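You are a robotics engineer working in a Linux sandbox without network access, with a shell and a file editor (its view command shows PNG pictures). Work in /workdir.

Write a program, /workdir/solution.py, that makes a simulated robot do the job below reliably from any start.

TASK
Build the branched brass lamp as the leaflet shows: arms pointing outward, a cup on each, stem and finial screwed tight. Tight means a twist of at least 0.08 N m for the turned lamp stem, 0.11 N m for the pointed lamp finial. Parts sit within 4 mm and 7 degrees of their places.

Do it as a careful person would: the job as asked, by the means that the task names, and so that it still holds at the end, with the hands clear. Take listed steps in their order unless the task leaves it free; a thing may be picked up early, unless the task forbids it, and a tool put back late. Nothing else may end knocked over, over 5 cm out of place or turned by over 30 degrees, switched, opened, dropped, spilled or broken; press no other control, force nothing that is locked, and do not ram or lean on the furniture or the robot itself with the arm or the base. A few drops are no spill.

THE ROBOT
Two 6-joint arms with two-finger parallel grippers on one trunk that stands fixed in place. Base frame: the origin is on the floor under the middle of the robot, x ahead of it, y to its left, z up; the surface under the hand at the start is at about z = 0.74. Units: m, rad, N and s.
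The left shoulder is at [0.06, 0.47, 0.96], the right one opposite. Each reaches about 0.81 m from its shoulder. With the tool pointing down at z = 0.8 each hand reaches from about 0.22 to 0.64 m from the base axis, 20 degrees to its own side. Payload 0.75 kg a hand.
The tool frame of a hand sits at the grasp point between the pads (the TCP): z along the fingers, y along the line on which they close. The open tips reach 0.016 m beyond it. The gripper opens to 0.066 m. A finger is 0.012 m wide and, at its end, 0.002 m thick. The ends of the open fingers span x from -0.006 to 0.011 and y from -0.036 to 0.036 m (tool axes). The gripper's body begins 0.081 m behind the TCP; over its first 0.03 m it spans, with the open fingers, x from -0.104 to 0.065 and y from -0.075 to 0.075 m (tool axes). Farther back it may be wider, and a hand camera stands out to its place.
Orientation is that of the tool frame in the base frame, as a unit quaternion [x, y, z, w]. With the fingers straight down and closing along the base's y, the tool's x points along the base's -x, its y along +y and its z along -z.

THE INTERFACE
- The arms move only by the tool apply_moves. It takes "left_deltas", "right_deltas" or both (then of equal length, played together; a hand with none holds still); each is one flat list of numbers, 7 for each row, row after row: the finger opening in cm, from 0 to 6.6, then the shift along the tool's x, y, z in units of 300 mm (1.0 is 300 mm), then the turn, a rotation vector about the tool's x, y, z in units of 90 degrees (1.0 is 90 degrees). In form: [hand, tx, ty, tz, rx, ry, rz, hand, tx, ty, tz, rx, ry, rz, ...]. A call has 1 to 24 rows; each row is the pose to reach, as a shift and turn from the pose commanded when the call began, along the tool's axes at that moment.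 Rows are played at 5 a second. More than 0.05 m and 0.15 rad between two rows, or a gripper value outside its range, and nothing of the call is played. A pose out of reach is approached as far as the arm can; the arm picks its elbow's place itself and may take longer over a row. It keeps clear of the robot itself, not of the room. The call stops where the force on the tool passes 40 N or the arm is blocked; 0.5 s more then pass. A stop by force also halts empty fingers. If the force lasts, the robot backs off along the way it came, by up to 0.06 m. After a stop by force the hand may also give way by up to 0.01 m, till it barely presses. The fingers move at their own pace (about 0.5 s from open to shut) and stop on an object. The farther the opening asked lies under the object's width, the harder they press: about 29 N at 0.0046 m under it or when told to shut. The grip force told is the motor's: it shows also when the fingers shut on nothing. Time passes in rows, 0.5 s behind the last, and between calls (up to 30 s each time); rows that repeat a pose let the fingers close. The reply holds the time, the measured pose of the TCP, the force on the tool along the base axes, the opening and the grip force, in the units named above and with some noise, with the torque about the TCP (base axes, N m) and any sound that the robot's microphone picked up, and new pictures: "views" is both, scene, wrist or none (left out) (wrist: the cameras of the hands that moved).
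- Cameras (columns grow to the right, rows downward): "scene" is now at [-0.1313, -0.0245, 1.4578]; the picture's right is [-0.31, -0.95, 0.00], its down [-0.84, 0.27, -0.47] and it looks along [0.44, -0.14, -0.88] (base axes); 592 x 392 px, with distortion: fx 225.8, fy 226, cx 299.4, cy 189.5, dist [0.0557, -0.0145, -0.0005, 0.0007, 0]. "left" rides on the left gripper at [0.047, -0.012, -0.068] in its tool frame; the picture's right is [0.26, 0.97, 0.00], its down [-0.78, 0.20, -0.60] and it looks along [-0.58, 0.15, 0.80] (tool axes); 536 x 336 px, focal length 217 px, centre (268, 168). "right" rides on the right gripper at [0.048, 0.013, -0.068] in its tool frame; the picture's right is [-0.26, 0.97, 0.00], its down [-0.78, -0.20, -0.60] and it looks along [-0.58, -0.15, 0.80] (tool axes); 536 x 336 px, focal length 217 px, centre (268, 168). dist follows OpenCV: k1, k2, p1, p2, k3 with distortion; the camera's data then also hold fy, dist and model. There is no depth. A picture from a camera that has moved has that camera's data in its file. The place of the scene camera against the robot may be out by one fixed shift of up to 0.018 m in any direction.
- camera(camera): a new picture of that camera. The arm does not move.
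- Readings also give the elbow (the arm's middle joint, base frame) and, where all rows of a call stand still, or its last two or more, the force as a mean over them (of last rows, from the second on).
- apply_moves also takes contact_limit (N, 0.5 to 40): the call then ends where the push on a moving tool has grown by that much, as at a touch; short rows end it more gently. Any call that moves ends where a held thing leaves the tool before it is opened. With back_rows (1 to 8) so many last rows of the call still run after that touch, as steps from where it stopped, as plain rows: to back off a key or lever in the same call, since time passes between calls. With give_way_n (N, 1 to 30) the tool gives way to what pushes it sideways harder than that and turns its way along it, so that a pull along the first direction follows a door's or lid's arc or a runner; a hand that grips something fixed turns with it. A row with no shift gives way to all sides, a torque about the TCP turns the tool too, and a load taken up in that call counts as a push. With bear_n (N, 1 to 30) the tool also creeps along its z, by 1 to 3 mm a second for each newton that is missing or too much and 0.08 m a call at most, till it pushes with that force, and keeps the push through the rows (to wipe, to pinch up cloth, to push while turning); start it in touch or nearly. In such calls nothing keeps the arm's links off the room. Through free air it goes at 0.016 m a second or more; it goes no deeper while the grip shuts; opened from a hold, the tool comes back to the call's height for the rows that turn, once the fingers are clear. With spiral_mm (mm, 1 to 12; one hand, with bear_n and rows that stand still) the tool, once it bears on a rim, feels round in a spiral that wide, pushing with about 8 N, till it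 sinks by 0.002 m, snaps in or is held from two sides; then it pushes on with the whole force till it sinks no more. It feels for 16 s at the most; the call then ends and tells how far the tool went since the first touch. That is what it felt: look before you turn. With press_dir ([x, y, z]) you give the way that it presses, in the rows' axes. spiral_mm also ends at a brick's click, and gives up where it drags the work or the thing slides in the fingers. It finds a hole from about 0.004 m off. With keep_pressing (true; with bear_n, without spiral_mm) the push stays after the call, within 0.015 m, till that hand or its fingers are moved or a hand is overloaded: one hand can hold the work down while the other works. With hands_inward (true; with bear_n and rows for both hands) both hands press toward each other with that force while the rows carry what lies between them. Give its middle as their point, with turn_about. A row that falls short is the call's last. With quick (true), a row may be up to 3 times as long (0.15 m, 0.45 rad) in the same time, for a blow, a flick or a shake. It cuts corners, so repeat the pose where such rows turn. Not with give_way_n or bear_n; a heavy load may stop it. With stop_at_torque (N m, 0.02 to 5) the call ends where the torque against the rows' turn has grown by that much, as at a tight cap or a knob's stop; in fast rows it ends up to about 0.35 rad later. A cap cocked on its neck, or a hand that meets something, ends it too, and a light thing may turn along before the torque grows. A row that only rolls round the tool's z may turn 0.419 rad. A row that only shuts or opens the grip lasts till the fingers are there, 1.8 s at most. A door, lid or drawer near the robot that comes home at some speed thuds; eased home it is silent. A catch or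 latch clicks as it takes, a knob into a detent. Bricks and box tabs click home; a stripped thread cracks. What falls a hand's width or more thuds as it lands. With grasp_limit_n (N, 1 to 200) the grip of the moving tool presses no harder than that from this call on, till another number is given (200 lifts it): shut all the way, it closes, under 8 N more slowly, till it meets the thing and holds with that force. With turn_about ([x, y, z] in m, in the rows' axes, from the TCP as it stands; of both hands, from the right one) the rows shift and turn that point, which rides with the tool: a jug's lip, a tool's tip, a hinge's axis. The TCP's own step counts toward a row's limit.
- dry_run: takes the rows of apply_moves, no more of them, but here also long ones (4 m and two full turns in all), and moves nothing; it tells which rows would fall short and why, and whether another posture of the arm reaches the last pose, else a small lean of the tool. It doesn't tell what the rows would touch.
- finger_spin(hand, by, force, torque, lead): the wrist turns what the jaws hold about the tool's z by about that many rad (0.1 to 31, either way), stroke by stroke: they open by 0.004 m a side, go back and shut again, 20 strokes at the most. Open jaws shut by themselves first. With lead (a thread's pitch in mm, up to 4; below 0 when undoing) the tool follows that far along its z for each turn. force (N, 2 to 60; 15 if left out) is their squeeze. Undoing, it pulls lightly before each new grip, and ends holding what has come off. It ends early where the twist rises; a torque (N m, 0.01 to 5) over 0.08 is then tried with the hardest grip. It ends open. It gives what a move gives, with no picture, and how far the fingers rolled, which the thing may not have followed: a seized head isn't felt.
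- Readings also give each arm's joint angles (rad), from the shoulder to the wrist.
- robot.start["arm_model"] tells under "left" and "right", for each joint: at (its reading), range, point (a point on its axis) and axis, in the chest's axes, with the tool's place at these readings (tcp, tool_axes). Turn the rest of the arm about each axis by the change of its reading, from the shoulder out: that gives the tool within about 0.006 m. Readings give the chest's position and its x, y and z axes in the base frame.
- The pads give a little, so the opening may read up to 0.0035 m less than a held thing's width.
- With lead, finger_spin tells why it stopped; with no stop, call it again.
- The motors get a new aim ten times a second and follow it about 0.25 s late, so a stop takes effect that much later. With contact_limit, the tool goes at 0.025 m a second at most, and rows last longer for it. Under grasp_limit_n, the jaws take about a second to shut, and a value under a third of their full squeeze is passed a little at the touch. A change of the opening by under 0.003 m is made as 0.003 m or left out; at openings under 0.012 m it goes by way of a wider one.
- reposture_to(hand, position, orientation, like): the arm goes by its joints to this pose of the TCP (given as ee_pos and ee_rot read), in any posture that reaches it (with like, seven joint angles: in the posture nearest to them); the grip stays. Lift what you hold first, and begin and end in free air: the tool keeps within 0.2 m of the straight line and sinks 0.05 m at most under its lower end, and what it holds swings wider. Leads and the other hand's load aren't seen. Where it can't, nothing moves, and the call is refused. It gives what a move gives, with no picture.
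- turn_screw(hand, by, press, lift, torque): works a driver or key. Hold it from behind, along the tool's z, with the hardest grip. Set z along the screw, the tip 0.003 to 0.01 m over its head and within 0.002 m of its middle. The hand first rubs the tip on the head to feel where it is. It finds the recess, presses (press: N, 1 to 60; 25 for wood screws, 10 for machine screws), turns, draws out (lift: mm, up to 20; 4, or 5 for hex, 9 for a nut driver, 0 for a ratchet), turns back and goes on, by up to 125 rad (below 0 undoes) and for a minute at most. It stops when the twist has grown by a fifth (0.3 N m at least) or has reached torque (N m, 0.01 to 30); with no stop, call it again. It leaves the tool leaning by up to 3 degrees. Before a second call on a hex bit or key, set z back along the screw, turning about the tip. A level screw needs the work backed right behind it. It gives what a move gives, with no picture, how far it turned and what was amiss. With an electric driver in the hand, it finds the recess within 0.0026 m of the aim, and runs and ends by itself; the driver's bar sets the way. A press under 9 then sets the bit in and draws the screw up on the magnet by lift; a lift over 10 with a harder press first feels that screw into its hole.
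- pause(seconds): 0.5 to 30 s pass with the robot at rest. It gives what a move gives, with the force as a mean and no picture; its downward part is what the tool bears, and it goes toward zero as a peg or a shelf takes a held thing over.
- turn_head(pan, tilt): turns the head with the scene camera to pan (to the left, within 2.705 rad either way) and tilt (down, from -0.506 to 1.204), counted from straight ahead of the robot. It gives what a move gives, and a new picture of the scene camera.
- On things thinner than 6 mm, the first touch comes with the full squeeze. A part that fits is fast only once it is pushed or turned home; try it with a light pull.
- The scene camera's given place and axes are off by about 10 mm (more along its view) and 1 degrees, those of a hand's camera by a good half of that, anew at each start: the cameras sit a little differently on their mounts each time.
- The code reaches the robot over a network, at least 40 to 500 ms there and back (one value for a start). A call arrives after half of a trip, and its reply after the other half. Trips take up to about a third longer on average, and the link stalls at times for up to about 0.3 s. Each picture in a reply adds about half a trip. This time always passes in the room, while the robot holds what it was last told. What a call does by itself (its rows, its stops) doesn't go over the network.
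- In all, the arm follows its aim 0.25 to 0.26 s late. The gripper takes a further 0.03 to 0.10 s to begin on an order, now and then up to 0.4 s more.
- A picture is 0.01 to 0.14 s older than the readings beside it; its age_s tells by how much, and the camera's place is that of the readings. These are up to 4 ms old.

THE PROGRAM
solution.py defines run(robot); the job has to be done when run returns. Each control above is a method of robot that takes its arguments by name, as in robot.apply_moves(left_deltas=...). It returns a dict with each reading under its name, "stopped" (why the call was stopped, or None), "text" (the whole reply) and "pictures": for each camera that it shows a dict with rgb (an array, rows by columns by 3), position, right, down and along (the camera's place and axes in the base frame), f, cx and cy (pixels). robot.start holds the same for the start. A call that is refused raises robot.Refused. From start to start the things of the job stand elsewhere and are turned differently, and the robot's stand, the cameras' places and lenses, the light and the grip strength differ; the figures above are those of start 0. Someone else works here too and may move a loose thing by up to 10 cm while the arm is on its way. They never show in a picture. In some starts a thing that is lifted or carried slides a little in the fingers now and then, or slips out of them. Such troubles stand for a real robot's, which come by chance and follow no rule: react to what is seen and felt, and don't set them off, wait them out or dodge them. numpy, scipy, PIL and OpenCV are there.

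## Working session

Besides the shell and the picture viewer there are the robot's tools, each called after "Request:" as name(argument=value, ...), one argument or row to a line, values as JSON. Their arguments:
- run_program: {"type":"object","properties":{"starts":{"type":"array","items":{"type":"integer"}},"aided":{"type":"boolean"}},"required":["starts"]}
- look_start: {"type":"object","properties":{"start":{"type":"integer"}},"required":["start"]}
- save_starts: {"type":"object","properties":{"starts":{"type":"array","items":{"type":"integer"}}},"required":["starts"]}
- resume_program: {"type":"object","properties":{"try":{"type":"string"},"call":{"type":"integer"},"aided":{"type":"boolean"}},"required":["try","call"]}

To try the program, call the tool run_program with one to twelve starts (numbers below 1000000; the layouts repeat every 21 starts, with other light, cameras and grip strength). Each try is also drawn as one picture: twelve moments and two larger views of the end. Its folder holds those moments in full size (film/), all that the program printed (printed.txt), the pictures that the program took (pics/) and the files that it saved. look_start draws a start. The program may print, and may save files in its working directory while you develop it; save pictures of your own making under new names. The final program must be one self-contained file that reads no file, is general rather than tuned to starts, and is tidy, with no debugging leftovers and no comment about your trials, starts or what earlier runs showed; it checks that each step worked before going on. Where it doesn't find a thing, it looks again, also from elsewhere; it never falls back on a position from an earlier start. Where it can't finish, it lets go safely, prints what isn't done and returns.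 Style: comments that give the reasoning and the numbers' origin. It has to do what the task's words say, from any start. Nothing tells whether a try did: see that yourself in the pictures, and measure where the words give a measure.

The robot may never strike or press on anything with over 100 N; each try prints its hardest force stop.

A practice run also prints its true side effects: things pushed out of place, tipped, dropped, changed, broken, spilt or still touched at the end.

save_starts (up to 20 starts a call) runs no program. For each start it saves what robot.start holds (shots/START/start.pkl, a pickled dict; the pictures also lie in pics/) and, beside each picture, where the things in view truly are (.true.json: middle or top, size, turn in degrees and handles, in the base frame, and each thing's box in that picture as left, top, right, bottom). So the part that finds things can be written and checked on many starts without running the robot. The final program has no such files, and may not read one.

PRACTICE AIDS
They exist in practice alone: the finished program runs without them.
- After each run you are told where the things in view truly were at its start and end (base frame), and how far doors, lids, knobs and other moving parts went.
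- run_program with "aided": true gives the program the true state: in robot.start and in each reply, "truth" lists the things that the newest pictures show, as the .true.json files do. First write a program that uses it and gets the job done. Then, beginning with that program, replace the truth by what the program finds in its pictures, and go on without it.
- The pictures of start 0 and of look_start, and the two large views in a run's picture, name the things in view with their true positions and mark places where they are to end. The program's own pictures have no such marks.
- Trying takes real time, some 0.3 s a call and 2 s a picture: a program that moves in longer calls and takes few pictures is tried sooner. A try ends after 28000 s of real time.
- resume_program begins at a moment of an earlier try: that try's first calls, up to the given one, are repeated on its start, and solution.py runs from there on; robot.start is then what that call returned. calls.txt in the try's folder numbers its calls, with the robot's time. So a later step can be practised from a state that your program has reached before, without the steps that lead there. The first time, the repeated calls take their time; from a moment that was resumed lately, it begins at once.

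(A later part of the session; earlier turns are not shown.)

```bash
cd /workdir/dev; cat p4_see.py
```

```text
# ----------------------------------------------------------------------------
# Fitting shapes to a hand camera's picture
# ----------------------------------------------------------------------------

class Picture:
    """A picture, prepared for finding edges. `free` marks what the fingers don't cover."""

    def __init__(self, shot):
        self.focal, self.centre = shot["f"], np.array([shot["cx"], shot["cy"]]) - 0.5
        self.soft = cv2.GaussianBlur(shot["rgb"].astype(np.float32), (0, 0), 0.7)
        self.free = np.ones(self.soft.shape[:2], bool)
        # Ratios of colours hardly change with the light. Yellowness reads about 0.05 on the table,
        # 0.25 on the trays and 0.5 or more on brass; the fingers are dark and not reddish.
        red, green, blue = np.log(self.soft + 12).transpose(2, 0, 1)
        yellow, light = 2 * green - red - blue, self.soft.mean(2)
        self.features = np.stack([np.sqrt(light + 4) / 8, 1.2 * yellow, 0.6 * (blue - red)], -1)
        self.tints = {"brass": np.clip((yellow - 0.2) / 0.3, 0, 1), "wood": np.clip((yellow - 0.1) / 0.12, 0, 1),
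                      "dark": np.clip((0.45 - red + blue) / 0.2, 0, 1) * np.clip((140 - light) / 40, 0, 1)}
        # How strongly an edge runs in each of 8 directions, once sharp and once spread for coarse searches.
        dx, dy = (cv2.Sobel(self.features, cv2.CV_32F, *order) / 8 for order in ((1, 0), (0, 1)))
        across = [np.linalg.norm(dx * float(np.cos(a)) + dy * float(np.sin(a)), axis=2) for a in np.arange(8) * np.pi / 8]
        ridges = [np.clip((across[k] - across[k - 4] - 0.008) / 0.04, 0, 1) for k in range(8)]
        self.ridges = [np.array([cv2.GaussianBlur(cv2.dilate(r, np.ones((wide, wide))), (0, 0), blur) for r in ridges])
                       for wide, blur in ((1, 0.8), (3, 2.0))]

    def project(self, points):
        return points[..., :2] / np.maximum(points[..., 2:], 4 * MM) * self.focal + self.centre

    def cells(self, pixels):
        """Row and column of each pixel, and whether it is in the picture and not covered."""
        rows, columns = self.free.shape
        u, v = np.moveaxis(np.rint(pixels).astype(int), -1, 0)
        cell = np.clip(v, 0, rows - 1), np.clip(u, 0, columns - 1)
        return cell, (u > 2) & (u < columns - 3) & (v > 2) & (v < rows - 3) & self.free[cell]

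    def covered(self, shapes, margin):
        """The pixels that these (shape, pose in the camera's frame) cover."""
        mask = np.zeros(self.free.shape, np.uint8)
        for shape, T in shapes:
            for rings in shape.stacks:
                points = carry(T, rings.reshape(-1, 3))
                if points[:, 2].max() > 10 * MM:
                    cv2.fillConvexPoly(mask, cv2.convexHull(np.rint(self.project(points)).astype(np.int32)), 1)
        return cv2.dilate(mask, np.ones((2 * margin + 1,) * 2)) > 0

    def seek(self, pixels, normals, reach):
        """How far along its normal the best edge lies from each pixel, and how clear that edge is (0 to 1)."""
        steps = np.arange(-reach - 2, reach + 2.1, 0.5)
        beside = np.array([-1, 0, 1])[:, None] * (normals[:, ::-1] * [1, -1])[:, None, None]
        grid = (pixels[:, None, None] + steps[:, None, None] * normals[:, None, None] + beside).astype(np.float32)

        def change(image):
            values = cv2.remap(image, grid.reshape(len(grid), -1, 2), None, cv2.INTER_LINEAR, borderMode=cv2.BORDER_REPLICATE)
            values = values.reshape(*grid.shape[:3], 3).mean(2)
            return values[:, 2:] - values[:, :-2]

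        steps, each = steps[1:-1], np.arange(len(pixels))
        slope = np.linalg.norm(change(self.features), axis=2)
        peaks = (slope[:, 3:-3] >= slope[:, 2:-4]) & (slope[:, 3:-3] > slope[:, 4:-2])
        merit = np.minimum(slope[:, 3:-3], 0.15) * peaks * np.exp(-0.5 * (steps[3:-3] / (0.6 * reach)) ** 2)
        k = merit.argmax(1) + 3
        clear = np.clip((slope[each, k] - 0.02) / 0.06, 0, 1) * (merit.max(1) > 0)
        # Logarithms pull an edge toward its dark side, so its exact place is taken from the plain colours.
        near = change(self.soft)[each[:, None], k[:, None] + np.arange(-3, 4)]
        near = (near * unit(near[:, 3:4])).sum(2)
        j = near[:, 1:-1].argmax(1) + 1
        a, b, c = near[each, j - 1], near[each, j], near[each, j + 1]
        return steps[k + j - 3] + np.clip(0.25 * (a - c) / np.minimum(a - 2 * b + c, -1e-9), -0.5, 0.5), clear


class Outline:
    """The edge points of a shape at pose T in the camera's frame that neither it nor the others hide."""

    def __init__(self, picture, shape, T, others):
        points, along, outward, rim = shape.contour(inverse(T)[:3, 3], 3 / picture.focal)
        seen = picture.cells(picture.project(carry(T, points)))[1] & (carry(T, points)[:, 2] > 20 * MM)
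        if shape.tint == "dark":
            seen &= rim & (points[:, 2] > -19 * MM)
        for other, U in ((shape, T), *others):
            seen[seen] = ~other.hides(inverse(U)[:3, 3], carry(inverse(U) @ T, points[seen]))
        self.picture, self.shape, self.T = picture, shape, T
        self.points, self.rim = points[seen], rim[seen]
        ahead = carry(T, self.points)
        plane = np.cross(ahead, along[seen] @ T[:3, :3].T)
        plane *= np.where((plane @ T[:3, :3] * outward[seen]).sum(1) < 0, -1, 1)[:, None]
        plane /= np.linalg.norm(plane[:, :2], axis=1, keepdims=True) + 1e-15
        self.pixels, self.normals = picture.project(ahead), plane[:, :2]
        # By how many pixels each point crosses its edge for a shift and turn of the shape in its own frame.
        pull = plane @ T[:3, :3] * picture.focal / ahead[:, 2:]
        self.slopes = np.c_[pull, np.cross(self.points, pull) * [1, 1, shape.period > 0]]

    def scores(self, twists, coarse):
        """How well the outline, moved by each twist, lies on edges with the shape's colour on their inner side."""
        some = slice(None, None, len(self.points) // 130 + 1)
        points, normals, picture = self.points[some], self.normals[some], self.picture
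        turns = twists[:, None, 3:] * [1, 1, self.shape.period > 0]
        pixels = picture.project(carry(self.T, points + twists[:, None, :3] + np.cross(turns, points)))
        cell, free = picture.cells(pixels)
        direction = np.rint(np.arctan2(normals[:, 1], normals[:, 0]) / np.pi * 8).astype(int) % 8
        inner, outer = (picture.tints[self.shape.tint][picture.cells(pixels + side * (2 + 2 * coarse) * normals)[0]]
                        for side in (-1, 1))
        return ((picture.ridges[int(coarse)][(direction, *cell)] + (inner - outer) * self.rim[some]) * free).mean(1)


class Fit:
    """Where a shape is in a picture, given a guess T with covariance `doubt` (in the shape's frame).
    `match` is the share of its outline that lies on edges; `weight` and `pull` are the curvature and
    slope of the misfit at the found pose."""

    def __init__(self, picture, shape, T, doubt, others=(), seed=0):
        self.T, self.match, self.count = T, 0.0, 0
        line = Outline(picture, shape, T, others)
        if len(line.points) < 20:
            return
        self.T = T @ twist(self.search(line, doubt, seed))
        prior = np.linalg.inv(4 * doubt + 1e-9 * np.eye(6))
        for reach in (4, 3, 2, 2):
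            line = Outline(picture, shape, self.T, others)
            if len(line.points) < 20:
                return
            gaps, clear = picture.seek(line.pixels, line.normals, reach)
            # Blur and glare swell or shrink a whole silhouette by some 0.3 pixels: a seventh unknown.
            slopes, step = np.c_[line.slopes, line.rim], np.zeros(7)
            known = np.pad(prior, (0, 1)) + np.diag([0] * 6 + [1 / 0.3**2])
            astray = np.r_[prior @ untwist(inverse(T) @ self.T), 0]
            for _ in range(5):
                trust = clear / (1 + ((gaps - slopes @ step) / (0.3 * reach)) ** 2)
                # Neighbouring points err alike, so an outline counts as 60 points of 0.7 pixels at most.
                # A tray's wall has faint edges some 2 pixels apart, which are easily taken for each other.
                trust *= min(1, 60 / (trust.sum() + 1e-9)) / (2.5 if shape.tint == "wood" else 0.7) ** 2
                weight, pull = slopes.T * trust @ slopes, slopes.T * trust @ gaps
                step = np.linalg.solve(weight + known, pull - astray)
            self.T = self.T @ twist(step[:6])
        swell = weight[:6, 6] / (weight[6, 6] + known[6, 6])
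        self.weight = weight[:6, :6] - np.outer(swell, weight[6, :6])
        self.pull = pull[:6] - swell * pull[6] - self.weight @ step[:6]
        self.match = np.mean(clear * (abs(gaps - slopes @ step) < 1))
        self.count = len(line.points)

    @staticmethod
    def search(line, doubt, seed):
        """Tries twists drawn from the doubt, then ever closer round the best ones."""
        values, axes = np.linalg.eigh(doubt)
        spread = axes * np.sqrt(np.maximum(values, 0))
        pixels = np.sqrt(np.mean(np.sum((line.slopes @ spread) ** 2, 1)))
        chance, best, scale = np.random.default_rng(seed), np.zeros((1, 6)), 1.3
        while pixels * scale > 0.6:
            tried = np.r_[best, best[np.arange(1200) % len(best)] + scale * chance.normal(size=(1200, 6))]
            merit = line.scores(tried @ spread.T, pixels * scale > 3) - 0.004 * (tried**2).sum(1)
            best, scale = tried[np.argsort(-merit)[:10]], scale * 0.45
        return spread @ best[0]


# Brass matches 0.65 to 1 of its outline, a tray with its faint edges 0.45 to 0.85, and bare table under 0.3.
MATCHED = {"brass": 0.6, "wood": 0.43, "dark": 0.45}
FAINT = 0.47  # brass that lies on its side mirrors the wood round it; this is enough where the colour agrees too
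FOUND = 0.6  # a wide search has more chances to err, so it asks this much even of a tray
SURE = 0.78  # no wrong pose matches as well as this


def best_fit(picture, shape, T, doubt, others):
    """A fit that isn't sure is tried again. The foot, a cup or the dish matches fairly at any turn, so other turns are tried too."""
    fit = Fit(picture, shape, T, doubt, others)
    for seed in (1, 2, 3):
        if fit.count and fit.match < SURE:
            fit = max(fit, Fit(picture, shape, T, doubt, others, seed), key=lambda fit: fit.match)
    if 0 < shape.period < np.pi and 0.3 < fit.match < SURE and fit.count > (50 if shape.round else 120):
        other = max((Fit(picture, shape, fit.T @ upright([0, 0, 0], yaw), spread(1, 1, 0.5, 4), others)
                     for yaw in np.arange(-shape.period / 2, shape.period / 2, 10 * DEG)), key=lambda fit: fit.match)
        if other.match > max(fit.match + 0.06, FOUND):
            return other
    return fit


def placed(points, poses):
    return points @ np.swapaxes(poses[..., :3, :3], -1, -2) + poses[..., None, :3, 3]


def distinct(shape, poses, merit, count):
    """The best few poses with a merit above 0 that differ from each other."""
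    marks, chosen = placed(shape.cloud[:12] * (UP if shape.round else 1), poses), []
    while len(chosen) < count and merit.max() > 0:
        chosen.append(merit.argmax())
        merit[np.linalg.norm(marks - marks[chosen[-1]], axis=2).max(1) < 0.3 * shape.radius] = 0
    return poses[chosen]


def likely_poses(picture, shape, poses, others, count):
    """Of many poses in the camera's frame, a few different ones at which the shape covers most of its
    own colour, leaving out the pixels that other things account for."""
    tint = picture.tints[shape.tint] * ~picture.covered([o for o in others if o[0].tint == shape.tint], 1)
    cell, free = picture.cells(picture.project(placed(shape.cloud[:40], poses)))
    merit = (tint[cell] * free).sum(1) / (free.sum(1) + 6) * (free.mean(1) > 0.7)
    return distinct(shape, poses, merit - 0.3, count)


class View:
    """A picture with its camera's pose and the known things in it. `evidence` is 1 on brass that none
    of these accounts for and -1 where there is no brass; it is about 0 where a part could be hidden."""

    def __init__(self, picture, camera, others):
        self.picture, self.back, self.others = picture, inverse(camera), others
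        brass = cv2.morphologyEx(picture.tints["brass"], cv2.MORPH_CLOSE, np.ones((5, 5)))  # fills in the glare
        self.evidence = cv2.GaussianBlur(2 * brass - 1, (0, 0), 1)
        explained = picture.covered([o for o in others if o[0].tint == "brass"], 2)
        self.evidence[explained] = np.minimum(self.evidence[explained], 0.1)

    def project(self, points):
        return self.picture.project(carry(self.back, points))

    def support(self, points):
        cell, free = self.picture.cells(self.project(points))
        return self.evidence[cell] * free

    def stray(self, spots, reach, chance):
        """Some pixels of stray brass within reach of these spots, and the pixels to a metre there."""
        scale = self.picture.focal / np.linalg.norm(carry(self.back, spots), axis=1).mean()
        pixels = np.argwhere((self.evidence > 0.4) & self.picture.free)[:, ::-1]
        pixels = pixels[cKDTree(self.project(spots)).query(pixels)[0] < reach * scale]
        return chance.permutation(pixels)[:32].astype(np.float32), scale

    def fit(self, shape, T):
        return Fit(self.picture, shape, self.back @ T, along_own_axes(T, spread(2, 2, 4, 4)), self.others)


def strewn_poses(views, shape, middle, farthest, count):
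    """Poses in the room, within 0.2 m of the middle, short of x = farthest and turned any way, at which the shape lies on
    stray brass in all views and covers it: random ones round the likeliest spots, of which the best climb to their peaks."""
    def support(points):
        return np.mean([view.support(points) for view in views], 0) * (points[..., 0] < farthest)

    def merits(poses):
        points = placed(shape.marks, poses)
        merit = support(points).mean(-1) - np.maximum(TABLE - 2 * MM - points[..., 2].min(-1), 0) / (20 * MM)
        for view, (pixels, scale) in zip(views, strays):
            seen = view.project(points).astype(np.float32)
            apart = ((seen**2).sum(-1, keepdims=True) - 2 * seen @ pixels.T).min(-2) + (pixels**2).sum(1)
            merit += (1 / (1 + apart / (shape.radius / 7 * scale) ** 2)).sum(-1) / (len(pixels) + 3) / len(views) * 1.5
        return merit

    chance = np.random.default_rng(0)
    spots = np.c_[middle[:2] + chance.uniform(-0.2, 0.2, (400000, 2)), TABLE + 0.22 * chance.random(400000) ** 2]
    likely = support(spots)
    spots = spots[np.argsort(-likely)[:min(300, (likely > 0.3).sum())]]
    if len(spots) < 5:
        return []
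    strays = [view.stray(spots[:100], shape.radius, chance) for view in views]
    poses = np.tile(np.eye(4), (20000, 1, 1))
    poses[:, :3, :3] = Rotation.from_quat(chance.normal(size=(len(poses), 4))).as_matrix()
    poses[:, :3, 3] = chance.choice(spots, len(poses)) - placed(chance.choice(shape.cloud, (len(poses), 1)), poses)[:, 0]
    poses[::2, 2, 3] += TABLE + 2 * MM - placed(shape.marks, poses[::2])[..., 2].min(-1)  # most things end on the table
    poses = poses[np.argsort(-merits(poses))[:200]]
    for scale in 0.82 ** np.arange(12):
        steps = np.tile(np.eye(4), (20, len(poses), 1, 1))
        moves = chance.normal(size=(19, len(poses), 6)) * scale
        steps[1:, :, :3, :3] = turn(moves[..., 3:].reshape(-1, 3) * 18 * DEG).reshape(19, -1, 3, 3)
        steps[1:, :, :3, 3] = moves[..., :3] * 4 * MM
        tried = poses @ pose(shape.middle) @ steps @ pose(-shape.middle)
        poses = tried[merits(tried).argmax(0), np.arange(len(poses))]
    return [onto_edges(views, shape, T, chance) for T in distinct(shape, poses, merits(poses), count)]


def onto_edges(views, shape, T, chance):
    """Moves a pose by some millimetres and degrees, till its outlines lie on edges in all views together."""
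    for scale in (1, 0.6, 0.3):
        lines = [Outline(view.picture, shape, view.back @ T, view.others) for view in views]
        lines, best = [line for line in lines if len(line.points) >= 20], np.zeros((1, 6))
        for finer in (1, 0.5) if lines else ():
            moves = chance.normal(size=(300, 6)) * np.repeat([2 * MM, 6 * DEG], 3) * scale * finer * [1, 1, 1, 1, 1, not shape.round]
            moves[:, :3] -= np.cross(moves[:, 3:], shape.middle)
            tried = np.r_[best, best[np.arange(300) % len(best)] + moves]
            best = tried[np.argsort(-sum(line.scores(tried, scale * finer > 0.4) for line in lines))[:5]]
        T = T @ twist(best[0])
    return T


def judged(views, shape, T):
    """How well the views show the shape near T, by edges and by colour, and its pose in the view that shows it best."""
    fits = [view.fit(shape, T) for view in views]
    edges = sum(fit.match * fit.count for fit in fits) / (sum(fit.count for fit in fits) + 30)
    colour = np.mean([view.support(carry(T, shape.cloud)) for view in views])
    view, fit = max(zip(views, fits), key=lambda pair: pair[1].match * pair[1].count)
    return edges + 0.3 * colour, inverse(view.back) @ fit.T


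# ----------------------------------------------------------------------------
# What is known of the scene: one Kalman filter over the arms' errors and the things' poses
# ----------------------------------------------------------------------------

def adjoint(T):
    """Carries a small shift and turn from T's frame to its parent's."""
    R = T[:3, :3]
    return np.block([[R, np.cross(T[:3, 3], R.T).T], [np.zeros((3, 3)), R]])


def spread(level, height, tilt, yaw):
    """The covariance of a pose along the room's axes, from deviations in mm and degrees."""
    return np.diag(np.r_[np.array([level, level, height]) * MM, np.array([tilt, tilt, yaw]) * DEG] ** 2)


def standing(level, yaw):
    """The same for a thing that stands flat on the table."""
    return spread(level, 0.3, 0.2, yaw)


def along_own_axes(T, doubt):
    axes = np.kron(np.eye(2), T[:3, :3])
    return axes.T @ doubt @ axes


class Thing:
    """It rests in the room (parent None), on another thing or in a hand; `local` is its pose there, if known."""

    def __init__(self, name, shape):
        self.name, self.shape = name, shape
        self.parent = self.local = self.slots = None

    @property
    def pose(self):
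        return self.local if self.parent is None else self.parent.pose @ self.local

    @property
    def place(self):
        return self.pose[:3, 3]

    def rides_on(self, other):
        return self.parent is other or isinstance(self.parent, Thing) and self.parent.rides_on(other)

    @property
    def known(self):
        return self.local is not None and (not isinstance(self.parent, Thing) or self.parent.known)


JOINT_DOUBT = np.array([2, 1.5, 1.5, 3.5, 2.5, 3.5]) * DEG  # fixed offsets; the tool is told to be 2 to 6 degrees off
FLEX_DOUBT = np.array([0.1, 0.12, 0.12, 0.25, 0.25, 0.25]) * DEG  # what changes with posture and load
MOUNT_DOUBT = np.r_[np.array([3.5, 3.5, 7]) * MM, np.full(3, 0.4 * DEG)]  # a camera on its hand


class Scene:
    """For each arm the state holds joint offsets, flex and the camera's mount; for each thing, its pose."""

    def __init__(self, arms, things):
        self.arms, self.things = arms, things
        blocks = np.arange(18 * len(arms) + 6 * len(things)).reshape(-1, 6)
        self.doubt = np.zeros((blocks.size,) * 2)
        for arm, slots in zip(arms, blocks.reshape(-1, 3, 6)):
            arm.slots = slots
            self.doubt[slots.ravel(), slots.ravel()] = np.r_[JOINT_DOUBT, FLEX_DOUBT, MOUNT_DOUBT] ** 2
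        for thing, slots in zip(things, blocks[3 * len(arms):]):
            thing.slots = slots

    def put(self, thing, parent, T, doubt):
        """Forgets where the thing was, and takes it to be at T (in the room) with this doubt."""
        thing.parent, thing.local = parent, T if parent is None else inverse(parent.pose) @ T
        self.doubt[thing.slots] = self.doubt[:, thing.slots] = 0
        self.loosen(thing, doubt)

    def loosen(self, thing, doubt):
        self.doubt[np.ix_(thing.slots, thing.slots)] += along_own_axes(thing.pose, doubt)

    def sway(self, node):
        """How a hand or thing moves in the room when the state changes."""
        if isinstance(node, Arm):
            moves = np.zeros((6, len(self.doubt)))
            moves[:, node.slots[0]] = moves[:, node.slots[1]] = adjoint(node.pose) @ jacobian(node.side, node.reading + node.offset)
            return moves
        moves = np.zeros((6, len(self.doubt))) if node.parent is None else self.sway(node.parent)
        moves[:, node.slots] += adjoint(node.pose)
        return moves

    def expected(self, arm, node):
        """The pose in this arm's camera, and how it moves in its own frame when the state changes."""
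        camera, moves = arm.pose @ arm.mount, self.sway(node) - self.sway(arm)
        moves[:, arm.slots[2]] -= adjoint(camera)
        return inverse(camera) @ node.pose, adjoint(inverse(node.pose)) @ moves

    def shift(self, change):
        for arm in self.arms:
            offset, flex, mount = change[arm.slots]
            arm.offset, arm.flex, arm.mount = arm.offset + offset + flex, arm.flex + flex, arm.mount @ twist(mount)
        for thing in self.known():
            thing.local = thing.local @ twist(change[thing.slots])

    def learn(self, arm, node, fit):
        """Takes a fit into the state. First errors are large, so the step is linearised three times."""
        total = np.zeros(len(self.doubt))
        for _ in range(3):
            T, moves = self.expected(arm, node)
            gain = self.doubt @ moves.T @ np.linalg.inv(np.eye(6) + fit.weight @ moves @ self.doubt @ moves.T)
            wanted = gain @ (fit.weight @ (untwist(inverse(T) @ fit.T) + moves @ total) + fit.pull)
            self.shift(wanted - total)
            total = wanted
        self.doubt = self.doubt - gain @ fit.weight @ moves @ self.doubt
        self.doubt = (self.doubt + self.doubt.T) / 2

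    def known(self):
        return [thing for thing in self.things if thing.known]

    def around(self, arm, but=None, at=None):
        """The other things in this arm's camera; were that one `at` another pose, its load would be there too."""
        back = inverse(arm.pose @ arm.mount)
        return [(thing.shape, (at @ inverse(but.pose) if at is not None and thing.rides_on(but) else back) @ thing.pose)
                for thing in self.known() if thing is not but]

    def unsettle(self):
        """After trouble, a tenth of the first doubt about the arms comes back, so that a wrong fit can wear off."""
        for arm in self.arms:
            self.doubt[arm.slots.ravel(), arm.slots.ravel()] += (0.1 * np.r_[JOINT_DOUBT, FLEX_DOUBT, MOUNT_DOUBT]) ** 2

    def picture(self, arm, calibrate=False):
        """A new picture. With `calibrate`, the open fingers in it tell how the camera sits on the hand."""
        picture = Picture(arm.snap())
        # Flex found in one posture says ever less about others: it fades over about a radian of travel.
        kept, slots = np.exp(-np.linalg.norm(arm.reading - arm.last_seen)), arm.slots[1]
        arm.last_seen, arm.offset, arm.flex = arm.reading, arm.offset - (1 - kept) * arm.flex, kept * arm.flex
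        self.doubt[slots] *= kept
        self.doubt[:, slots] *= kept
        self.doubt[slots, slots] += (1 - kept**2) * FLEX_DOUBT**2
        fingers = fingers_shape(arm.width)
        if calibrate:
            T, moves = self.expected(arm, arm)
            fit = Fit(picture, fingers, T, moves @ self.doubt @ moves.T)
            if fit.match < MATCHED["dark"]:
                raise Trouble(f"the {arm.side} camera doesn't make out its fingers")
            self.learn(arm, arm, fit)
        picture.free = ~picture.covered([(fingers, inverse(arm.mount))], 4)
        return picture

    def check(self, arm, picture, thing, leeways=(np.zeros((6, 6)),)):
        """Whether the picture shows the thing about where it is believed to be; if so, learns from it.
        It may have moved: `leeways` are ever wider doubts about that, and a wider one has to give a better match."""
        T, moves = self.expected(arm, thing)
        others, found = self.around(arm, thing), []
        for k, leeway in enumerate(along_own_axes(thing.pose, leeway) for leeway in leeways):
            doubt = moves @ self.doubt @ moves.T + leeway + spread(0.5, 0.5, 0.3, 0.3)
            fit = best_fit(picture, thing.shape, T, doubt, others)
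            if fit.match < MATCHED[thing.shape.tint] and not (fit.match > FAINT and View(
                    picture, np.eye(4), others * (thing.parent is not arm)).support(carry(fit.T, thing.shape.cloud)).mean() > 0.4):
                continue
            step = untwist(inverse(T) @ fit.T)
            turned_by = spread(0, 0, 0, step[5] / DEG * (thing.shape.period < np.pi and abs(step[5]) > 4 * DEG))
            # The fit's own doubt counts too, since a picture says little about some directions.
            if step @ np.linalg.solve(doubt + turned_by + np.linalg.inv(fit.weight + np.linalg.inv(4 * doubt)), step) < 6**2:
                found.append((fit.match - 0.04 * k, fit, leeway + turned_by))
                if fit.match > 0.7 or thing.shape.tint != "brass":
                    break
        if found:
            _, fit, leeway = max(found, key=lambda each: each[0])
            self.doubt[np.ix_(thing.slots, thing.slots)] += leeway
            self.learn(arm, thing, fit)
        return bool(found)

    def hunt(self, arm, picture, thing, poses):
        """Looks for a thing that stands on the table near all these poses; if it is found, it is put there."""
        camera, tried = arm.pose @ arm.mount, []
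        apart = [(other.shape, inverse(camera) @ other.pose) for other in self.known() if other is not thing and not other.rides_on(thing)]
        for T in likely_poses(picture, thing.shape, inverse(camera) @ poses, apart, 12):
            # The arm's errors tilt the table and change its height, which slides the thing along the line of sight.
            U = camera @ T
            moves = adjoint(pose(-U[:3, 3])) @ self.sway(arm)
            unsure = np.diag(moves @ self.doubt @ moves.T + standing(0, 0))
            sight = np.r_[(U - camera)[:3, 3] / (U - camera)[2, 3], 0, 0, 0]
            wide = along_own_axes(U, spread(5, 0, 0, 7) + np.diag(unsure * [0, 0, 0, 1, 1, 0]) + np.outer(sight, sight) * unsure[2])
            fit = Fit(picture, thing.shape, T, wide, self.around(arm, thing, T))
            tried.append((fit.match * fit.count / (fit.count + 20), T, wide))
        fits = [(best_fit(picture, thing.shape, T, wide, self.around(arm, thing, T)), T)
                for _, T, wide in sorted(tried, key=lambda t: -t[0])[:3]]
        fit, T = max(fits, key=lambda found: found[0].match * found[0].count / (found[0].count + 20), default=(None, None))
        if fit is None or fit.match < FOUND:
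            return False
        self.put(thing, None, camera @ T @ upright([0, 0, 0], untwist(inverse(T) @ fit.T)[5]), standing(50, 30))
        self.learn(arm, thing, fit)
        return True
```

```bash
cd /workdir/dev; cat p5_room.py p6_part.py; cat dbg.py; cat e18.py; cat ev.sh
```

```text
# ----------------------------------------------------------------------------
# Keeping clear of things
# ----------------------------------------------------------------------------

def box(x0, x1, y0, y1, z0, z1):
    return block((x0, x1, y0, y1, z0), (x0, x1, y0, y1, z1))


def hand_boxes(width):
    """The hand as tapering boxes in the tool frame, each given by the rectangles at its two ends."""
    return np.array([*finger_pair(width, FINGER_WAIST, FINGER_TIP),
                     *finger_pair(width, (-27, 21, 3, 22, -70), (-21, 19, 3, 20, -20)),
                     box(-22, 22, -75, 75, -95, -70),  # the rail that the fingers run on
                     box(22, 68, -40, 40, -130, -62),  # the camera
                     box(-104, 45, -50, 50, -140, -92),  # the motor and its bracket
                     box(-50, 50, -50, 50, -250, -140)]) * MM  # the wrist


class Room:
    """Distances from a hand, and what it holds, to the table and to a cloud of points."""
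    FAR = 30 * MM

    def __init__(self, cloud, width, held=None):
        self.cloud = cloud
        self.bodies = [(np.eye(4), hand_boxes(width))]
        if held is not None:
            self.bodies.append((held.local, box(*np.c_[held.shape.low, held.shape.high].ravel())[None]))

    def at(self, T):
        gap = self.FAR
        for local, boxes in self.bodies:
            U, corners = T @ local, boxes.reshape(-1, 3)
            lowest = carry(U, corners)[:, 2].min()
            if lowest < TABLE - 3 * MM:
                return lowest - TABLE
            points = carry(inverse(U), self.cloud[self.cloud[:, 2] > lowest - self.FAR])
            points = points[((points > corners.min(0) - self.FAR) & (points < corners.max(0) + self.FAR)).all(1)]
            gap = min(gap, lowest - TABLE)
            for (low, high), (next_low, next_high) in zip(boxes[:, 0, ::2], boxes[:, 1, ::2]):
                near = points[(points[:, 2] > low[2] - gap) & (points[:, 2] < next_low[2] + gap)]
                along = np.clip((near[:, 2:] - low[2]) / (next_low[2] - low[2]), 0, 1)
                outside = np.maximum(low + along * (next_low - low) * [1, 1, 0] - near, near - next_high + (1 - along) * (next_high - high) * [1, 1, 0])
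                apart = np.linalg.norm(np.maximum(outside, 0), axis=1) + np.minimum(outside.max(1), 0)
                gap = apart.min(initial=gap)
        return gap


def drawn_in(arm, T):
    """The pose, brought toward the shoulder as far as the arm needs."""
    inward = unit((SHOULDER[arm.side] - T[:3, 3]) * [1, 1, 0])
    for distance in np.arange(0, 0.25, 0.01):
        if arm.reaches(pose(inward * distance) @ T, bend=0.4):
            return pose(inward * distance) @ T
    return T


def best_route(arm, goal, room):
    """The shortest of a few routes (straight, over the top, round by the shoulder's side) that keeps clear."""
    start, best = arm.pose, None
    routes = [[goal]]
    for height in max(start[2, 3], goal[2, 3]) + np.array([0, 0.03, 0.06, 0.1, 0.15]):
        first, last = (drawn_in(arm, raised(T, height - T[2, 3])) for T in (start, goal))
        aside = pose((first + last)[:3, 3] / 2 + 0.1 * unit((SHOULDER[arm.side] - last[:3, 3]) * [1, 1, 0]), first[:3, :3])
        routes += [[first, last, goal], [first, aside, last, goal]]
    # The arm cuts corners and sags by some mm, so a route should be 20 mm clear, or as clear as its ends.
    ends = room.at(start), room.at(goal)
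    for route in routes if ends[1] > -3 * MM else ():
        try:
            path = [forward(arm.side, q + arm.offset) for a, b in zip([start] + route, route) for q in arm.line(a, b, 15 * MM)]
        except Trouble:
            continue
        away = [np.linalg.norm(np.array(path)[:, :3, 3] - T[:3, 3], axis=1) for T in (start, goal)]
        wanted = np.minimum(20 * MM, np.minimum(ends[0] + 0.3 * away[0], ends[1] + 0.3 * away[1]))
        gaps = np.array([room.at(T) for T in path])
        cost = len(path) + 8 * max(0, (wanted - gaps).max()) / MM
        if gaps.min() > min(5 * MM, *ends) - 1.5 * MM and (best is None or cost < best[0]):
            best = cost, route
            if (wanted - gaps).max() < MM:
                break
    if best is None:
        raise Trouble(f"the {arm.side} hand has no free way to {np.round(goal[:3, 3], 3)}")
    return best[1]


# ----------------------------------------------------------------------------
# The parts, and the ways to hold them
# ----------------------------------------------------------------------------

class Grip:
    """`hand` is the hand's pose on the part, which is `width` wide at `anchor`, the point between the pads.
    The fingers come on with `opening`. A grip that `seats` is fit for the last millimetre; others only move the part.
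    If the part has flat sides there, `flat` is their normal. The less sure a grip is, the higher its `cost`."""

    def __init__(self, hand, anchor, width, opening, seats, flat, cost):
        self.hand, self.anchor, self.width, self.opening = hand, anchor, width * MM, opening * MM
        self.seats, self.flat, self.cost = seats, flat, cost


def grips(anchor, width, pad, leans, spins=(0,), seats=True, flat=None, openings=None):
    """Grips that bring the anchor to `pad` in the tool frame (mm). The hand looks along each of `spins` and leans by
    each of `leans` about the line on which it closes (degrees). Wide open fingers hide less from the camera;
    narrow ones fit in between things."""
    anchor, pad = np.array(anchor) * MM, np.array(pad) * MM
    return [Grip(hand_pose(anchor, spin * DEG, lean * DEG) @ pose(-pad), anchor, width, opening, seats, flat, 3 * (opening < 66))
            for opening in openings or (66, width + 12) for lean in leans for spin in spins]


def pinches(T, x, z, slope, width, square=False, cost=0):
    """Level grips from above across a slim stretch of a part that lies at T. The stretch is at (x, 0, z) in the part
    and runs `slope` degrees down from its x. Where there is no room beside it, the very fingertips have to do."""
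    anchor, axes = np.array([x, 0, z]) * MM, turn([0, slope * DEG, 0])
    along, *across = (T[:3, :3] @ axes).T
    found = []
    for way in [along, -along] if abs(along[2]) < 0.8 else [*across, *-np.array(across)] * square:
        for lean in both_ways(0, 15, 30, 45, 60):
            for pad, more in ((11, 5), (15, 25)):
                hand = inverse(T) @ hand_pose(carry(T, anchor), bearing(way), lean * DEG) @ pose(np.array([-2.5, 0, -pad]) * MM)
                flat = axes[:, abs(hand[:3, 1] @ axes).argmax()] if square else None
                found.append(Grip(hand, anchor, width, width + 11, False, flat, cost + more))
    return found


def both_ways(*angles):
    return list(dict.fromkeys(sign * angle for angle in angles for sign in (1, -1)))


ALL_ROUND = range(0, 360, 15)
SLIGHT, STEEP = both_ways(0, 6, 12, 20, 30), both_ways(45, 60, 75, 90, 105)

# The fingertips reach 6 mm past the pad's point and are 10 wide; their lowest corner has to stay 3 mm over the hub.
FOOT_GRIPS = [grip for lean in both_ways(0, 8, 15, 22, 30, 40) for grip in grips(
    (0, 0, 79 + 6 * np.cos(lean * DEG) + 5 * np.sin(abs(lean) * DEG)), 7.7, (2.5, 0, 10), [lean], ALL_ROUND, openings=[66])]
LAMP_GRIPS = grips((0, 0, 111), 25, (0, 0, 5), both_ways(0, 12, 25, 40, 60, 75), ALL_ROUND, openings=[50])
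STEM_GRIPS = grips((0, 0, 35), 25, (0, 0, 5), SLIGHT) + grips((0, 0, 35), 25, (2.5, 0, 10), STEEP, seats=False)
FINIAL_GRIPS = grips((0, 0, 27), 23, (0, 0, 2), SLIGHT) + grips((0, 0, 27), 23, (2.5, 0, 11), STEEP, seats=False)
DISH_GRIPS = grips((0, 0, 16), 21.5, (0, 0, 9), SLIGHT)
CUP_GRIPS = (grips((0, 0, 29), 48, (2, 0, 7), SLIGHT) + grips((0, 0, 27), 48, (2, 0, 9), STEEP[:6], seats=False)
             + grips((0, 0, 2), 26.5, (2.5, 0, 10), both_ways(135, 180), seats=False, openings=[40]))  # one that is upside down
ARM_GRIPS = (
    # By its flat sides, with the camera over the pin and so away from the stem.
    grips((20, 0, 13), 10, (0, 0, 8), both_ways(0, 15, 30, 45), [180], flat=np.array([0, 1, 0]))
    # One that lies on its side is taken across its disc. The hand leans one way to take it and the other way
    # to seat it, which sets it upright; at the seat the camera is then on top, and sees the socket.
    + grips((64, 0, 18.5), 26, (2.5, 0, 10), (-20, -35, -43, -50, -57, -65), (90, -90)))
# Where the parts are slim, for pinches. An arm's tenon is far from its weight, and easily levered out of the fingertips.
STEM_WAISTS, FINIAL_WAISTS, CUP_WAISTS = [(0, 35, 90, 25), (0, 53, 90, 14)], [(0, 27, 90, 23)], [(0, 8, 90, 19.5)]
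ARM_WAISTS = [(30, 7.9, 38, 10, True), (15, 14.1, 0, 10, True), (48, -0.4, 0, 10, True), (64, 18.5, 90, 26), (0, -8, 90, 8, True, 400)]


def tray_grips(side):
    """By the wall that faces the shoulder, where no part stands near."""
    return grips((-5, side, 10), 4, (2.5, 0, 13), both_ways(0, 8, 15, 22, 30, 40), (0, 180), openings=[20])


class Part(Thing):
    """It belongs on `base` at `seat`, and first meets its peg or socket `entry` mm above that; from `caught` on
    it can't miss any more. `rests` are turns (rotation vectors, degrees) in which it may be laid on the table."""

    def __init__(self, name, shape, grips, waists=(), base=None, seat=None, entry=0, caught=0, rests=(), tight=None):
        super().__init__(name, shape)
        self.grips, self.waists, self.base, self.seat, self.tight = grips, waists, base, seat, tight
        self.entry, self.caught, self.rests = entry * MM, caught * MM, [turn(np.array(rest) * DEG) for rest in rests]
        self.target = seat  # the seat that it is on its way to
        self.grip = self.last = self.slot = None  # how it is held, where it was last known, its place in the kit
        self.misses = 0  # how often it didn't go on in the present grip

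    @property
    def goal(self):
        return self.base.pose @ self.target

    @property
    def astray(self):
        """Where its lowest point is, from where that should end."""
        lowest = UP * self.shape.low[2]
        return carry(self.pose, lowest) - carry(self.goal, lowest)

    @property
    def askew(self):
        off = inverse(self.goal) @ self.pose
        return np.arccos(np.clip(off[2, 2], -1, 1)) if self.shape.round else np.linalg.norm(turn_of(off[:3, :3]))

    def seated(self, height=3 * MM):
        """A millimetre and 1.5 degrees inside what the task allows, which is about what the pictures may be off."""
        return self.parent is self.base and np.hypot(*self.astray[:2]) < 3 * MM and self.astray[2] < height and self.askew < 5.5 * DEG

    def play(self, slide, swing, aside, skew):
        """The doubt about a held part, which slides along the pads and swings about the line on which they close
        (mm, degrees); it can hardly move aside or askew."""
        doubt = np.diag(np.r_[np.array([slide, aside, slide]) * MM, np.array([skew, swing, skew]) * DEG] ** 2)
        lever = adjoint(pose(carry(self.parent.pose, [0, 0, 10 * MM]) - self.place, self.parent.pose[:3, :3]))
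        return lever @ doubt @ lever.T

    def turns(self, T):
        """A round part is the same at any turn about its axis; if it lies, the first has its y level."""
        level = np.arctan2(T[2, 1], T[2, 0])
        return [T @ upright([0, 0, 0], level + a * DEG) for a in ALL_ROUND] if self.shape.round else [T]


def cheapest(options):
    return min(filter(None, options), key=lambda option: option[0], default=None)


def stance(H):
    """Costs are counted in degrees of lean, with steep ones weighing more. The hand can't point up or close up and down."""
    lean = np.arccos(np.clip(-H[2, 2], -1, 1)) / DEG
    return lean / 2 + (lean / 20) ** 2 + 20 * abs(H[2, 1]) if lean < 78 and abs(H[2, 1]) < 0.55 else np.inf


def best_pose(arm, hand, poses, room, rise, least_gap):
    """Of a part's poses, the best for a hand that sits on it at `hand` and comes from `rise` above: (cost, pose) or None.
    A rolled wrist adds a little to the cost, and a gap of under 10 mm much."""
    options, best = [], None
    for T in poses:
        H = T @ hand
        if stance(H) < np.inf and arm.reaches(H, raised(H, rise), bend=0.42):
            q = arm.joints_for(H)
            options.append((stance(H) + 2 * abs(q[5]) + 4 * max(0, abs(q[3]) - 1), T))
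    for cost, T in sorted(options, key=lambda option: option[0]):
        if best and cost > best[0]:
            break
        gap = min(room.at(raised(T @ hand, height)) for height in (0, 12 * MM))
        if gap > least_gap:
            best = cheapest([best, (cost + 0.3 * max(0, 10 - gap / MM) ** 2 + 25 * max(0, 3 - gap / MM), T)])
    return best


import pickle, time, traceback
np.set_printoptions(precision=1,suppress=True,linewidth=170)
_out=print; _F=open('dbg.txt','w')
def print(*a,**k):
    _out(*a,**k,file=_F,flush=True)
    if str(a[0]).startswith(('Trouble','Given','The ','Not fitted')) and str(a[-1])!='slipped': _out(f'#{len(LOG)}',' '.join(map(str,a))[:130])
LOG=[]; T0=time.process_time(); STATE={}
_call=Link.call
def _logcall(s,name,**k):
    o=_call(s,name,**k); LOG.append((name,k,o)); STATE['truth']=o.get('truth') or STATE.get('truth')
    ex=[l for l in o['text'].split('\n') if l and not l.startswith(('left','right','time','chest','head','picture','Pic'))]
    if o.get('stopped') or any('sound' in l or 'heard' in l or 'allow' in l or 'short' in l for l in ex): print(f'  #{len(LOG)} {name}',(o.get('stopped') or '')[:70],' | '.join(ex)[:200])
    return o
Link.call=_logcall
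_Fit=Fit.__init__
def _fit(s,*a,**k): _Fit(s,*a,**k); STATE['fit']=s; STATE.setdefault('all',[]).append(s)
_best=best_fit
def best_fit(*a): STATE['fit']=_best(*a); return STATE['fit']
Fit.__init__=_fit
KEY={'foot':'foot','stem':'turned','dish':'dish','finial':'finial','arm':'curved','cup':'cup','arm tray':'arm tray','stem tray':'stem tray'}
def truth_of(t):
    c=carry(t.pose,t.shape.middle); L=[x for x in STATE.get('truth') or [] if KEY[t.name.rstrip(' 123')] in x['name']]
    if not L: return ''
    x=min(L,key=lambda x:np.linalg.norm(c-x['centre'])); return f" err{(c-x['centre'])*1e3} tilt {x['tilt']}"+(f" yaw{wrap(bearing(t.pose[:3,0])/DEG-x['yaw']-90,120):.0f}" if t.shape is FOOT else '')
_pic=Scene.picture
def _picture(s,arm,calibrate=False):
    N=arm.mount; STATE['pics']=STATE.get('pics',[]); p=_pic(s,arm,calibrate)
    STATE['pics'].append(dict(call=len(LOG),side=arm.side,width=arm.width,mount=arm.mount,items=[],cam=arm.pose@arm.mount,known={t.name:t.pose for t in s.known()}))
    print(f"#{len(LOG)} pic{len(STATE['pics'])-1} {arm.side[0]} t{arm.link.reply['time']:.0f} at{arm.pose[:3,3]*1e3} w{arm.width*1e3:.1f} F{arm.link.reply[arm.side+'_ft_force']}",f"mount{untwist(inverse(N)@arm.mount)[:3]*1e3} {STATE['fit'].match:.2f}" if calibrate else '')
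    return p
Scene.picture=_picture
def _after(s,arm,t,ok,T,tag):
    f=STATE['fit']; d=untwist(inverse(T)@f.T)*np.repeat([1e3,1/DEG],3) if T is not None else ''
    STATE['pics'][-1]['items'].append((t.name,f.T if tag=='check' or t.local is None else inverse(arm.pose@arm.mount)@t.pose,ok))
    rel=''
    if ok and getattr(t,'base',None) and t.base.known and np.linalg.norm(t.place-t.goal[:3,3])<0.06:
        e=inverse(t.goal)@t.pose; rel=f" SEAT{t.goal[:3,:3].T@t.astray*1e3}{turn_of(e[:3,:3])/DEG if t.shape is ARM else e[:2,2]/DEG}"
    print(f"     {tag} {t.name} {'ok' if ok else 'NO'} m{f.match:.2f} n{f.count} d{d}{truth_of(t) if ok else ''}{rel}")
_check,_hunt=Scene.check,Scene.hunt
def check(s,arm,p,t,*a):
    T=s.expected(arm,t)[0]; ok=_check(s,arm,p,t,*a); _after(s,arm,t,ok,T,'check'); return ok
def hunt(s,arm,p,t,*a):
    STATE['all']=[]; ok=_hunt(s,arm,p,t,*a); STATE['fit']=max(STATE['all']+[STATE['fit']][:not STATE['all']],key=lambda f:f.match*f.count/(f.count+20)); _after(s,arm,t,ok,None,'hunt'); return ok
Scene.check,Scene.hunt=check,hunt
def traced(cls,name,show=False):
    f=getattr(cls,name)
    def g(s,*a,**k):
        if not show: print(f"== #{len(LOG)} {name}",*[x.name for x in a if isinstance(x,Thing)],f'cpu{time.process_time()-T0:.0f}')
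        r=f(s,*a,**k)
        if show: print(f'   {name} ->',r)
        return r
    setattr(cls,name,g)
for n in ('survey','slide','pick','insert','screw','find','search','confirm','deliver','recover','review','lower'):
    if hasattr(Job,n): traced(Job,n)
_tighten=Job.tighten
def tighten(s,arm,part):
    n=len(LOG); r=_tighten(s,arm,part); print('   tighten',r,[o[arm.side+'_wrist_torque'][2] for _,_,o in LOG[n:]]); return r
Job.tighten=tighten
_judged=judged
def judged(views,shape,T):
    m,U=_judged(views,shape,T); STATE.setdefault('judged',[]).append((m,U))
    if m>0.4: print(f'     judged {m:.2f} at{carry(U,shape.middle)*1e3} tilt{np.arccos(np.clip(U[2,2],-1,1))/DEG:.0f}')
    return m,U
_plan=Job.plan
def plan(s,part,takings):
    t=time.process_time(); r=_plan(s,part,takings)
    if r:
        c,arm,g,hand,end,seat=r; ln=lambda H:round(np.arccos(min(1,-H[2,2]))/DEG)
        print(f"   plan {len(takings)} -> {arm.side} cost{c:.0f} grip{part.grips.index(g) if g in part.grips else (g.anchor*1e3).round()} open{g.opening*1e3:.0f} lean {ln(part.pose@hand)}/{ln(end@hand)} to {'table' if seat is None else 'seat' if seat is part.seat else 'spare'} {end[:3,3]*1e3} tilt{np.arccos(np.clip(end[2,2],-1,1))/DEG:.0f} cpu{time.process_time()-t:.1f}")
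    else: print('   plan none of',len(takings))
    return r
Job.plan=plan
def run(robot):
    job=Job(robot); STATE['job']=job
    try: globals().get('main',lambda j:j.run() if hasattr(j,'run') else j.build())(job)
    except Exception: print(traceback.format_exc(limit=-3)[-700:]); _out(traceback.format_exc(limit=-1)[-200:])
    finally:
        print('offsets',job.left.offset/DEG,job.right.offset/DEG,'calls',len(LOG),'pics',len(STATE.get('pics',[])),f'cpu{time.process_time()-T0:.0f}')
        pickle.dump(dict(start=robot.start,log=LOG,pics=STATE.get('pics')),open('dbg.pkl','wb'))

# practice only: lets parts fall on the way to their seats, again and again
DROPS={'stem':1,'arm':2,'cup':2,'dish':1,'finial':1}
def main(job):
    rng=np.random.default_rng(int(job.link.reply['left_ee_pos'][0]*1e4+job.link.reply['right_ee_pos'][1]*1e5+time.time())%99991)
    todo={p:DROPS[p.name.rstrip(' 123')] for p in job.parts}; fails={}
    _insert,_travel=job.insert,job.travel
    def insert(part,spin):
        arm=part.parent
        def travel(arm,goal):
            job.travel=_travel; path=[]; at=arm.pose
            for T in best_route(arm,goal,job.room(arm)): path+=arm.line(at,T,28*MM); at=T
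            arm.follow(path[:1+rng.integers(len(path))])
            T=arm.pose@pose(axes=turn(rng.normal(size=3)*[8*DEG,14*DEG,0]))
            if arm.reaches(T) and job.room(arm).at(T)>5*MM: arm.move(T)
            arm.grip(min(OPEN,arm.width+8*MM)); arm.grip(0)
            print('DROP',part.name,'at',part.place*1e3); raise Trouble('slipped')
        if todo[part] and part.grips.index(part.grip)<(14 if part.shape is ARM else 99):
            todo[part]-=1; job.travel=travel
        _insert(part,spin)
    job.insert=insert
    _search=job.search
    def search(part):
        fails[part]=fails.get(part,0)+1
        if fails[part]>DROPS[part.name.rstrip(' 123')]+4: raise SystemError('too many searches')
        _search(part)
    job.search=search
    _persist=job.persist
    job.persist=lambda step,*a,rounds=40: _persist(step,*a,rounds=rounds)
    job.run()
# ev.sh rundir [from] [to]: events
awk -v pat="${2:-.}" -v to="${3:-@@@}" 'on&&$0~to{exit} $0~pat{on=1} on' $1/dbg.txt | sed 's/  */ /g; s/\[ /[/g; s/ \]/]/g; s/ cpu.*//' | awk '/^DROP/{printf "\n%s",$0; next} /^Trouble: slipped/{next} /^Trouble/{printf " !%s",substr($0,10,48); next} /^== .* (search|slide|screw|review)/{printf " %s%s",$3,$2; next} /^ plan/{ if($2=="none") printf " NONE"; else if($2!=1||$0~/to table/) {s=$0; sub(/.*-> /,"",s); sub(/open[0-9]* lean /,"",s); sub(/to seat.*/,"S",s); sub(/to table [^]]*\] /,"T ",s); sub(/to spare.*/,"spare",s); if($2!=1) printf " {%s}",s}; next} /apply_moves/{if($0!~/torque|twist/) printf " (%s)",substr($0,1,60)} END{print ""}'
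```

```bash
cd /workdir/dev; cat sv.py t9.py; cat ov.py | head -40; ls ../runs | tail -20
```

```text
from ov import *
np.set_printoptions(precision=2,suppress=True,linewidth=170)
def views_of(D,idx,skip=()):
    V=[]
    for i in idx:
        pic,p=picture_of(D,i); back=inverse(p['cam'])
        V.append(View(pic,p['cam'],[(SH[n.rstrip(' 123')],back@T) for n,T in p['known'].items() if n not in skip]))
    return V
def triples(run):
    """stock-view triples: (part, picture numbers)"""
    r,s=run.split(':'); out=[]; part=None; cur=[]
    for l in open(f'/workdir/runs/{int(r):03d}_start{s}/dbg.txt'):
        w=l.split()
        if l.startswith('=='):
            cur=[]
            if w[2]=='search': part=' '.join(w[3:-1])
            elif w[2]=='confirm': cur=None; left=3
            else: part=None
        elif l.startswith('#') and w[1].startswith('pic') and part:
            if cur is None:
                left-=1
                if left==0: cur=[]
                continue
            cur.append(int(w[1][3:]))
            if len(cur)==3: out.append((part,cur)); cur=[]
    return out
if __name__=='__main__':
    D=load('35:4'); V=views_of(D,(79,80,81))
    best=[]
    for yaw in (-20,-16,-12):
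      for y in (.080,.084):
        T=upright([0,0,0],yaw*DEG)@pose(axes=turn([0,16*DEG,0])); T[:3,3]=np.array([.300,y,.755])-carry(T,ARM.middle)
        best.append(judged(V,ARM,T))
    m,T=max(best,key=lambda b:b[0]); m,T=judged(V,ARM,T); print(m,carry(T,ARM.middle),[round(v.support(carry(T,ARM.cloud)).mean(),2) for v in V],[round(v.fit(ARM,T).match,2) for v in V])
    for U in strewn_poses(V,ARM,np.array([.35,.1,.74]),.62,6): print(carry(U,ARM.middle),[round(v.support(carry(U,ARM.cloud)).mean(),2) for v in V])
    ims=[]
    for v in V:
        e=np.dstack([np.clip(v.evidence*127+128,0,255).astype(np.uint8)]*3); px=v.picture.project(carry(v.back@T,ARM.cloud)); c=px.mean(0).astype(int)
        e=cv2.resize(e,None,fx=3,fy=3)
        for q in px[:100]: cv2.circle(e,tuple((q*3+1).astype(int)),1,(0,0,255),-1)
        ims.append(e[max(c[1]*3-160,0):c[1]*3+160,max(c[0]*3-200,0):c[0]*3+200])
    mont(ims,'/workdir/view/a.png',3,1); print(triples('35:4')[:6])
from sv import *
for run in sys.argv[1].split(','):
  D=load(run)
  for part,idx in triples(run)[:int(sys.argv[2])]:
    V=views_of(D,idx); shape=SH[part.rstrip(' 123')]
    # middle: where the three lines of sight meet the table
    C=[inverse(v.back) for v in V]; d=[c[:3,:3]@np.array([0,-.33,1]) for c in C]; mid=np.mean([c[:3,3]+e*(TABLE-c[2,3])/e[2] for c,e in zip(C,d)],0)
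    t=time.time(); R=[judged(V,shape,T) for T in strewn_poses(V,shape,mid,.62,10)]
    order=np.argsort([-r[0] for r in R])[:3]
    print(part,idx[0],mid[:2],f'{time.time()-t:.0f}s',*[f"| #{k} {R[k][0]:.2f} {(carry(R[k][1],shape.middle)*1e3).round().astype(int)} t{np.arccos(R[k][1][2,2])/DEG:.0f}" for k in order])
from lib import *
# ov.py run cols size|0 idx...
def load(run):
    r,_,s=str(run).partition(":"); return pickle.load(open(glob.glob(f"/workdir/runs/{int(r):03d}_start{s or chr(42)}/dbg.pkl")[0],"rb"))
SH={'foot':FOOT,'stem':STEM,'dish':DISH,'finial':FINIAL,'arm':ARM,'cup':CUP,'arm tray':ARM_TRAY,'stem tray':STEM_TRAY}
def picture_of(D,i):
    p=D['pics'][i]; pic=Picture(D['log'][p['call']-1][2]['pictures'][p['side']]); pic.free=~pic.covered([(fingers_shape(p['width']),inverse(p['mount']))],4); return pic,p
if __name__=='__main__':
    D=load(sys.argv[1]); size=float(sys.argv[3]); ims=[]; idx=[int(a) for a in sys.argv[4:]]
    for i in idx:
        pic,p=picture_of(D,i); items=list({n:(SH[n.rstrip(' 123')],T) for n,T,ok in p['items']}.values()) or [(fingers_shape(p['width']),inverse(p['mount']))]
        ims.append(draw(pic,items,size if size>10 else None,scale=size))
    mont(ims,'/workdir/view/a.png',int(sys.argv[2]),1,labels=[str(i) for i in idx])
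032_start3
033_start3
033_start4
034_start3
035_start3
035_start4
035_start6
035_start7
036_start10
036_start11
036_start8
036_start9
037_start12
037_start13
037_start14
037_start15
038_start16
038_start17
038_start18
038_start19
```

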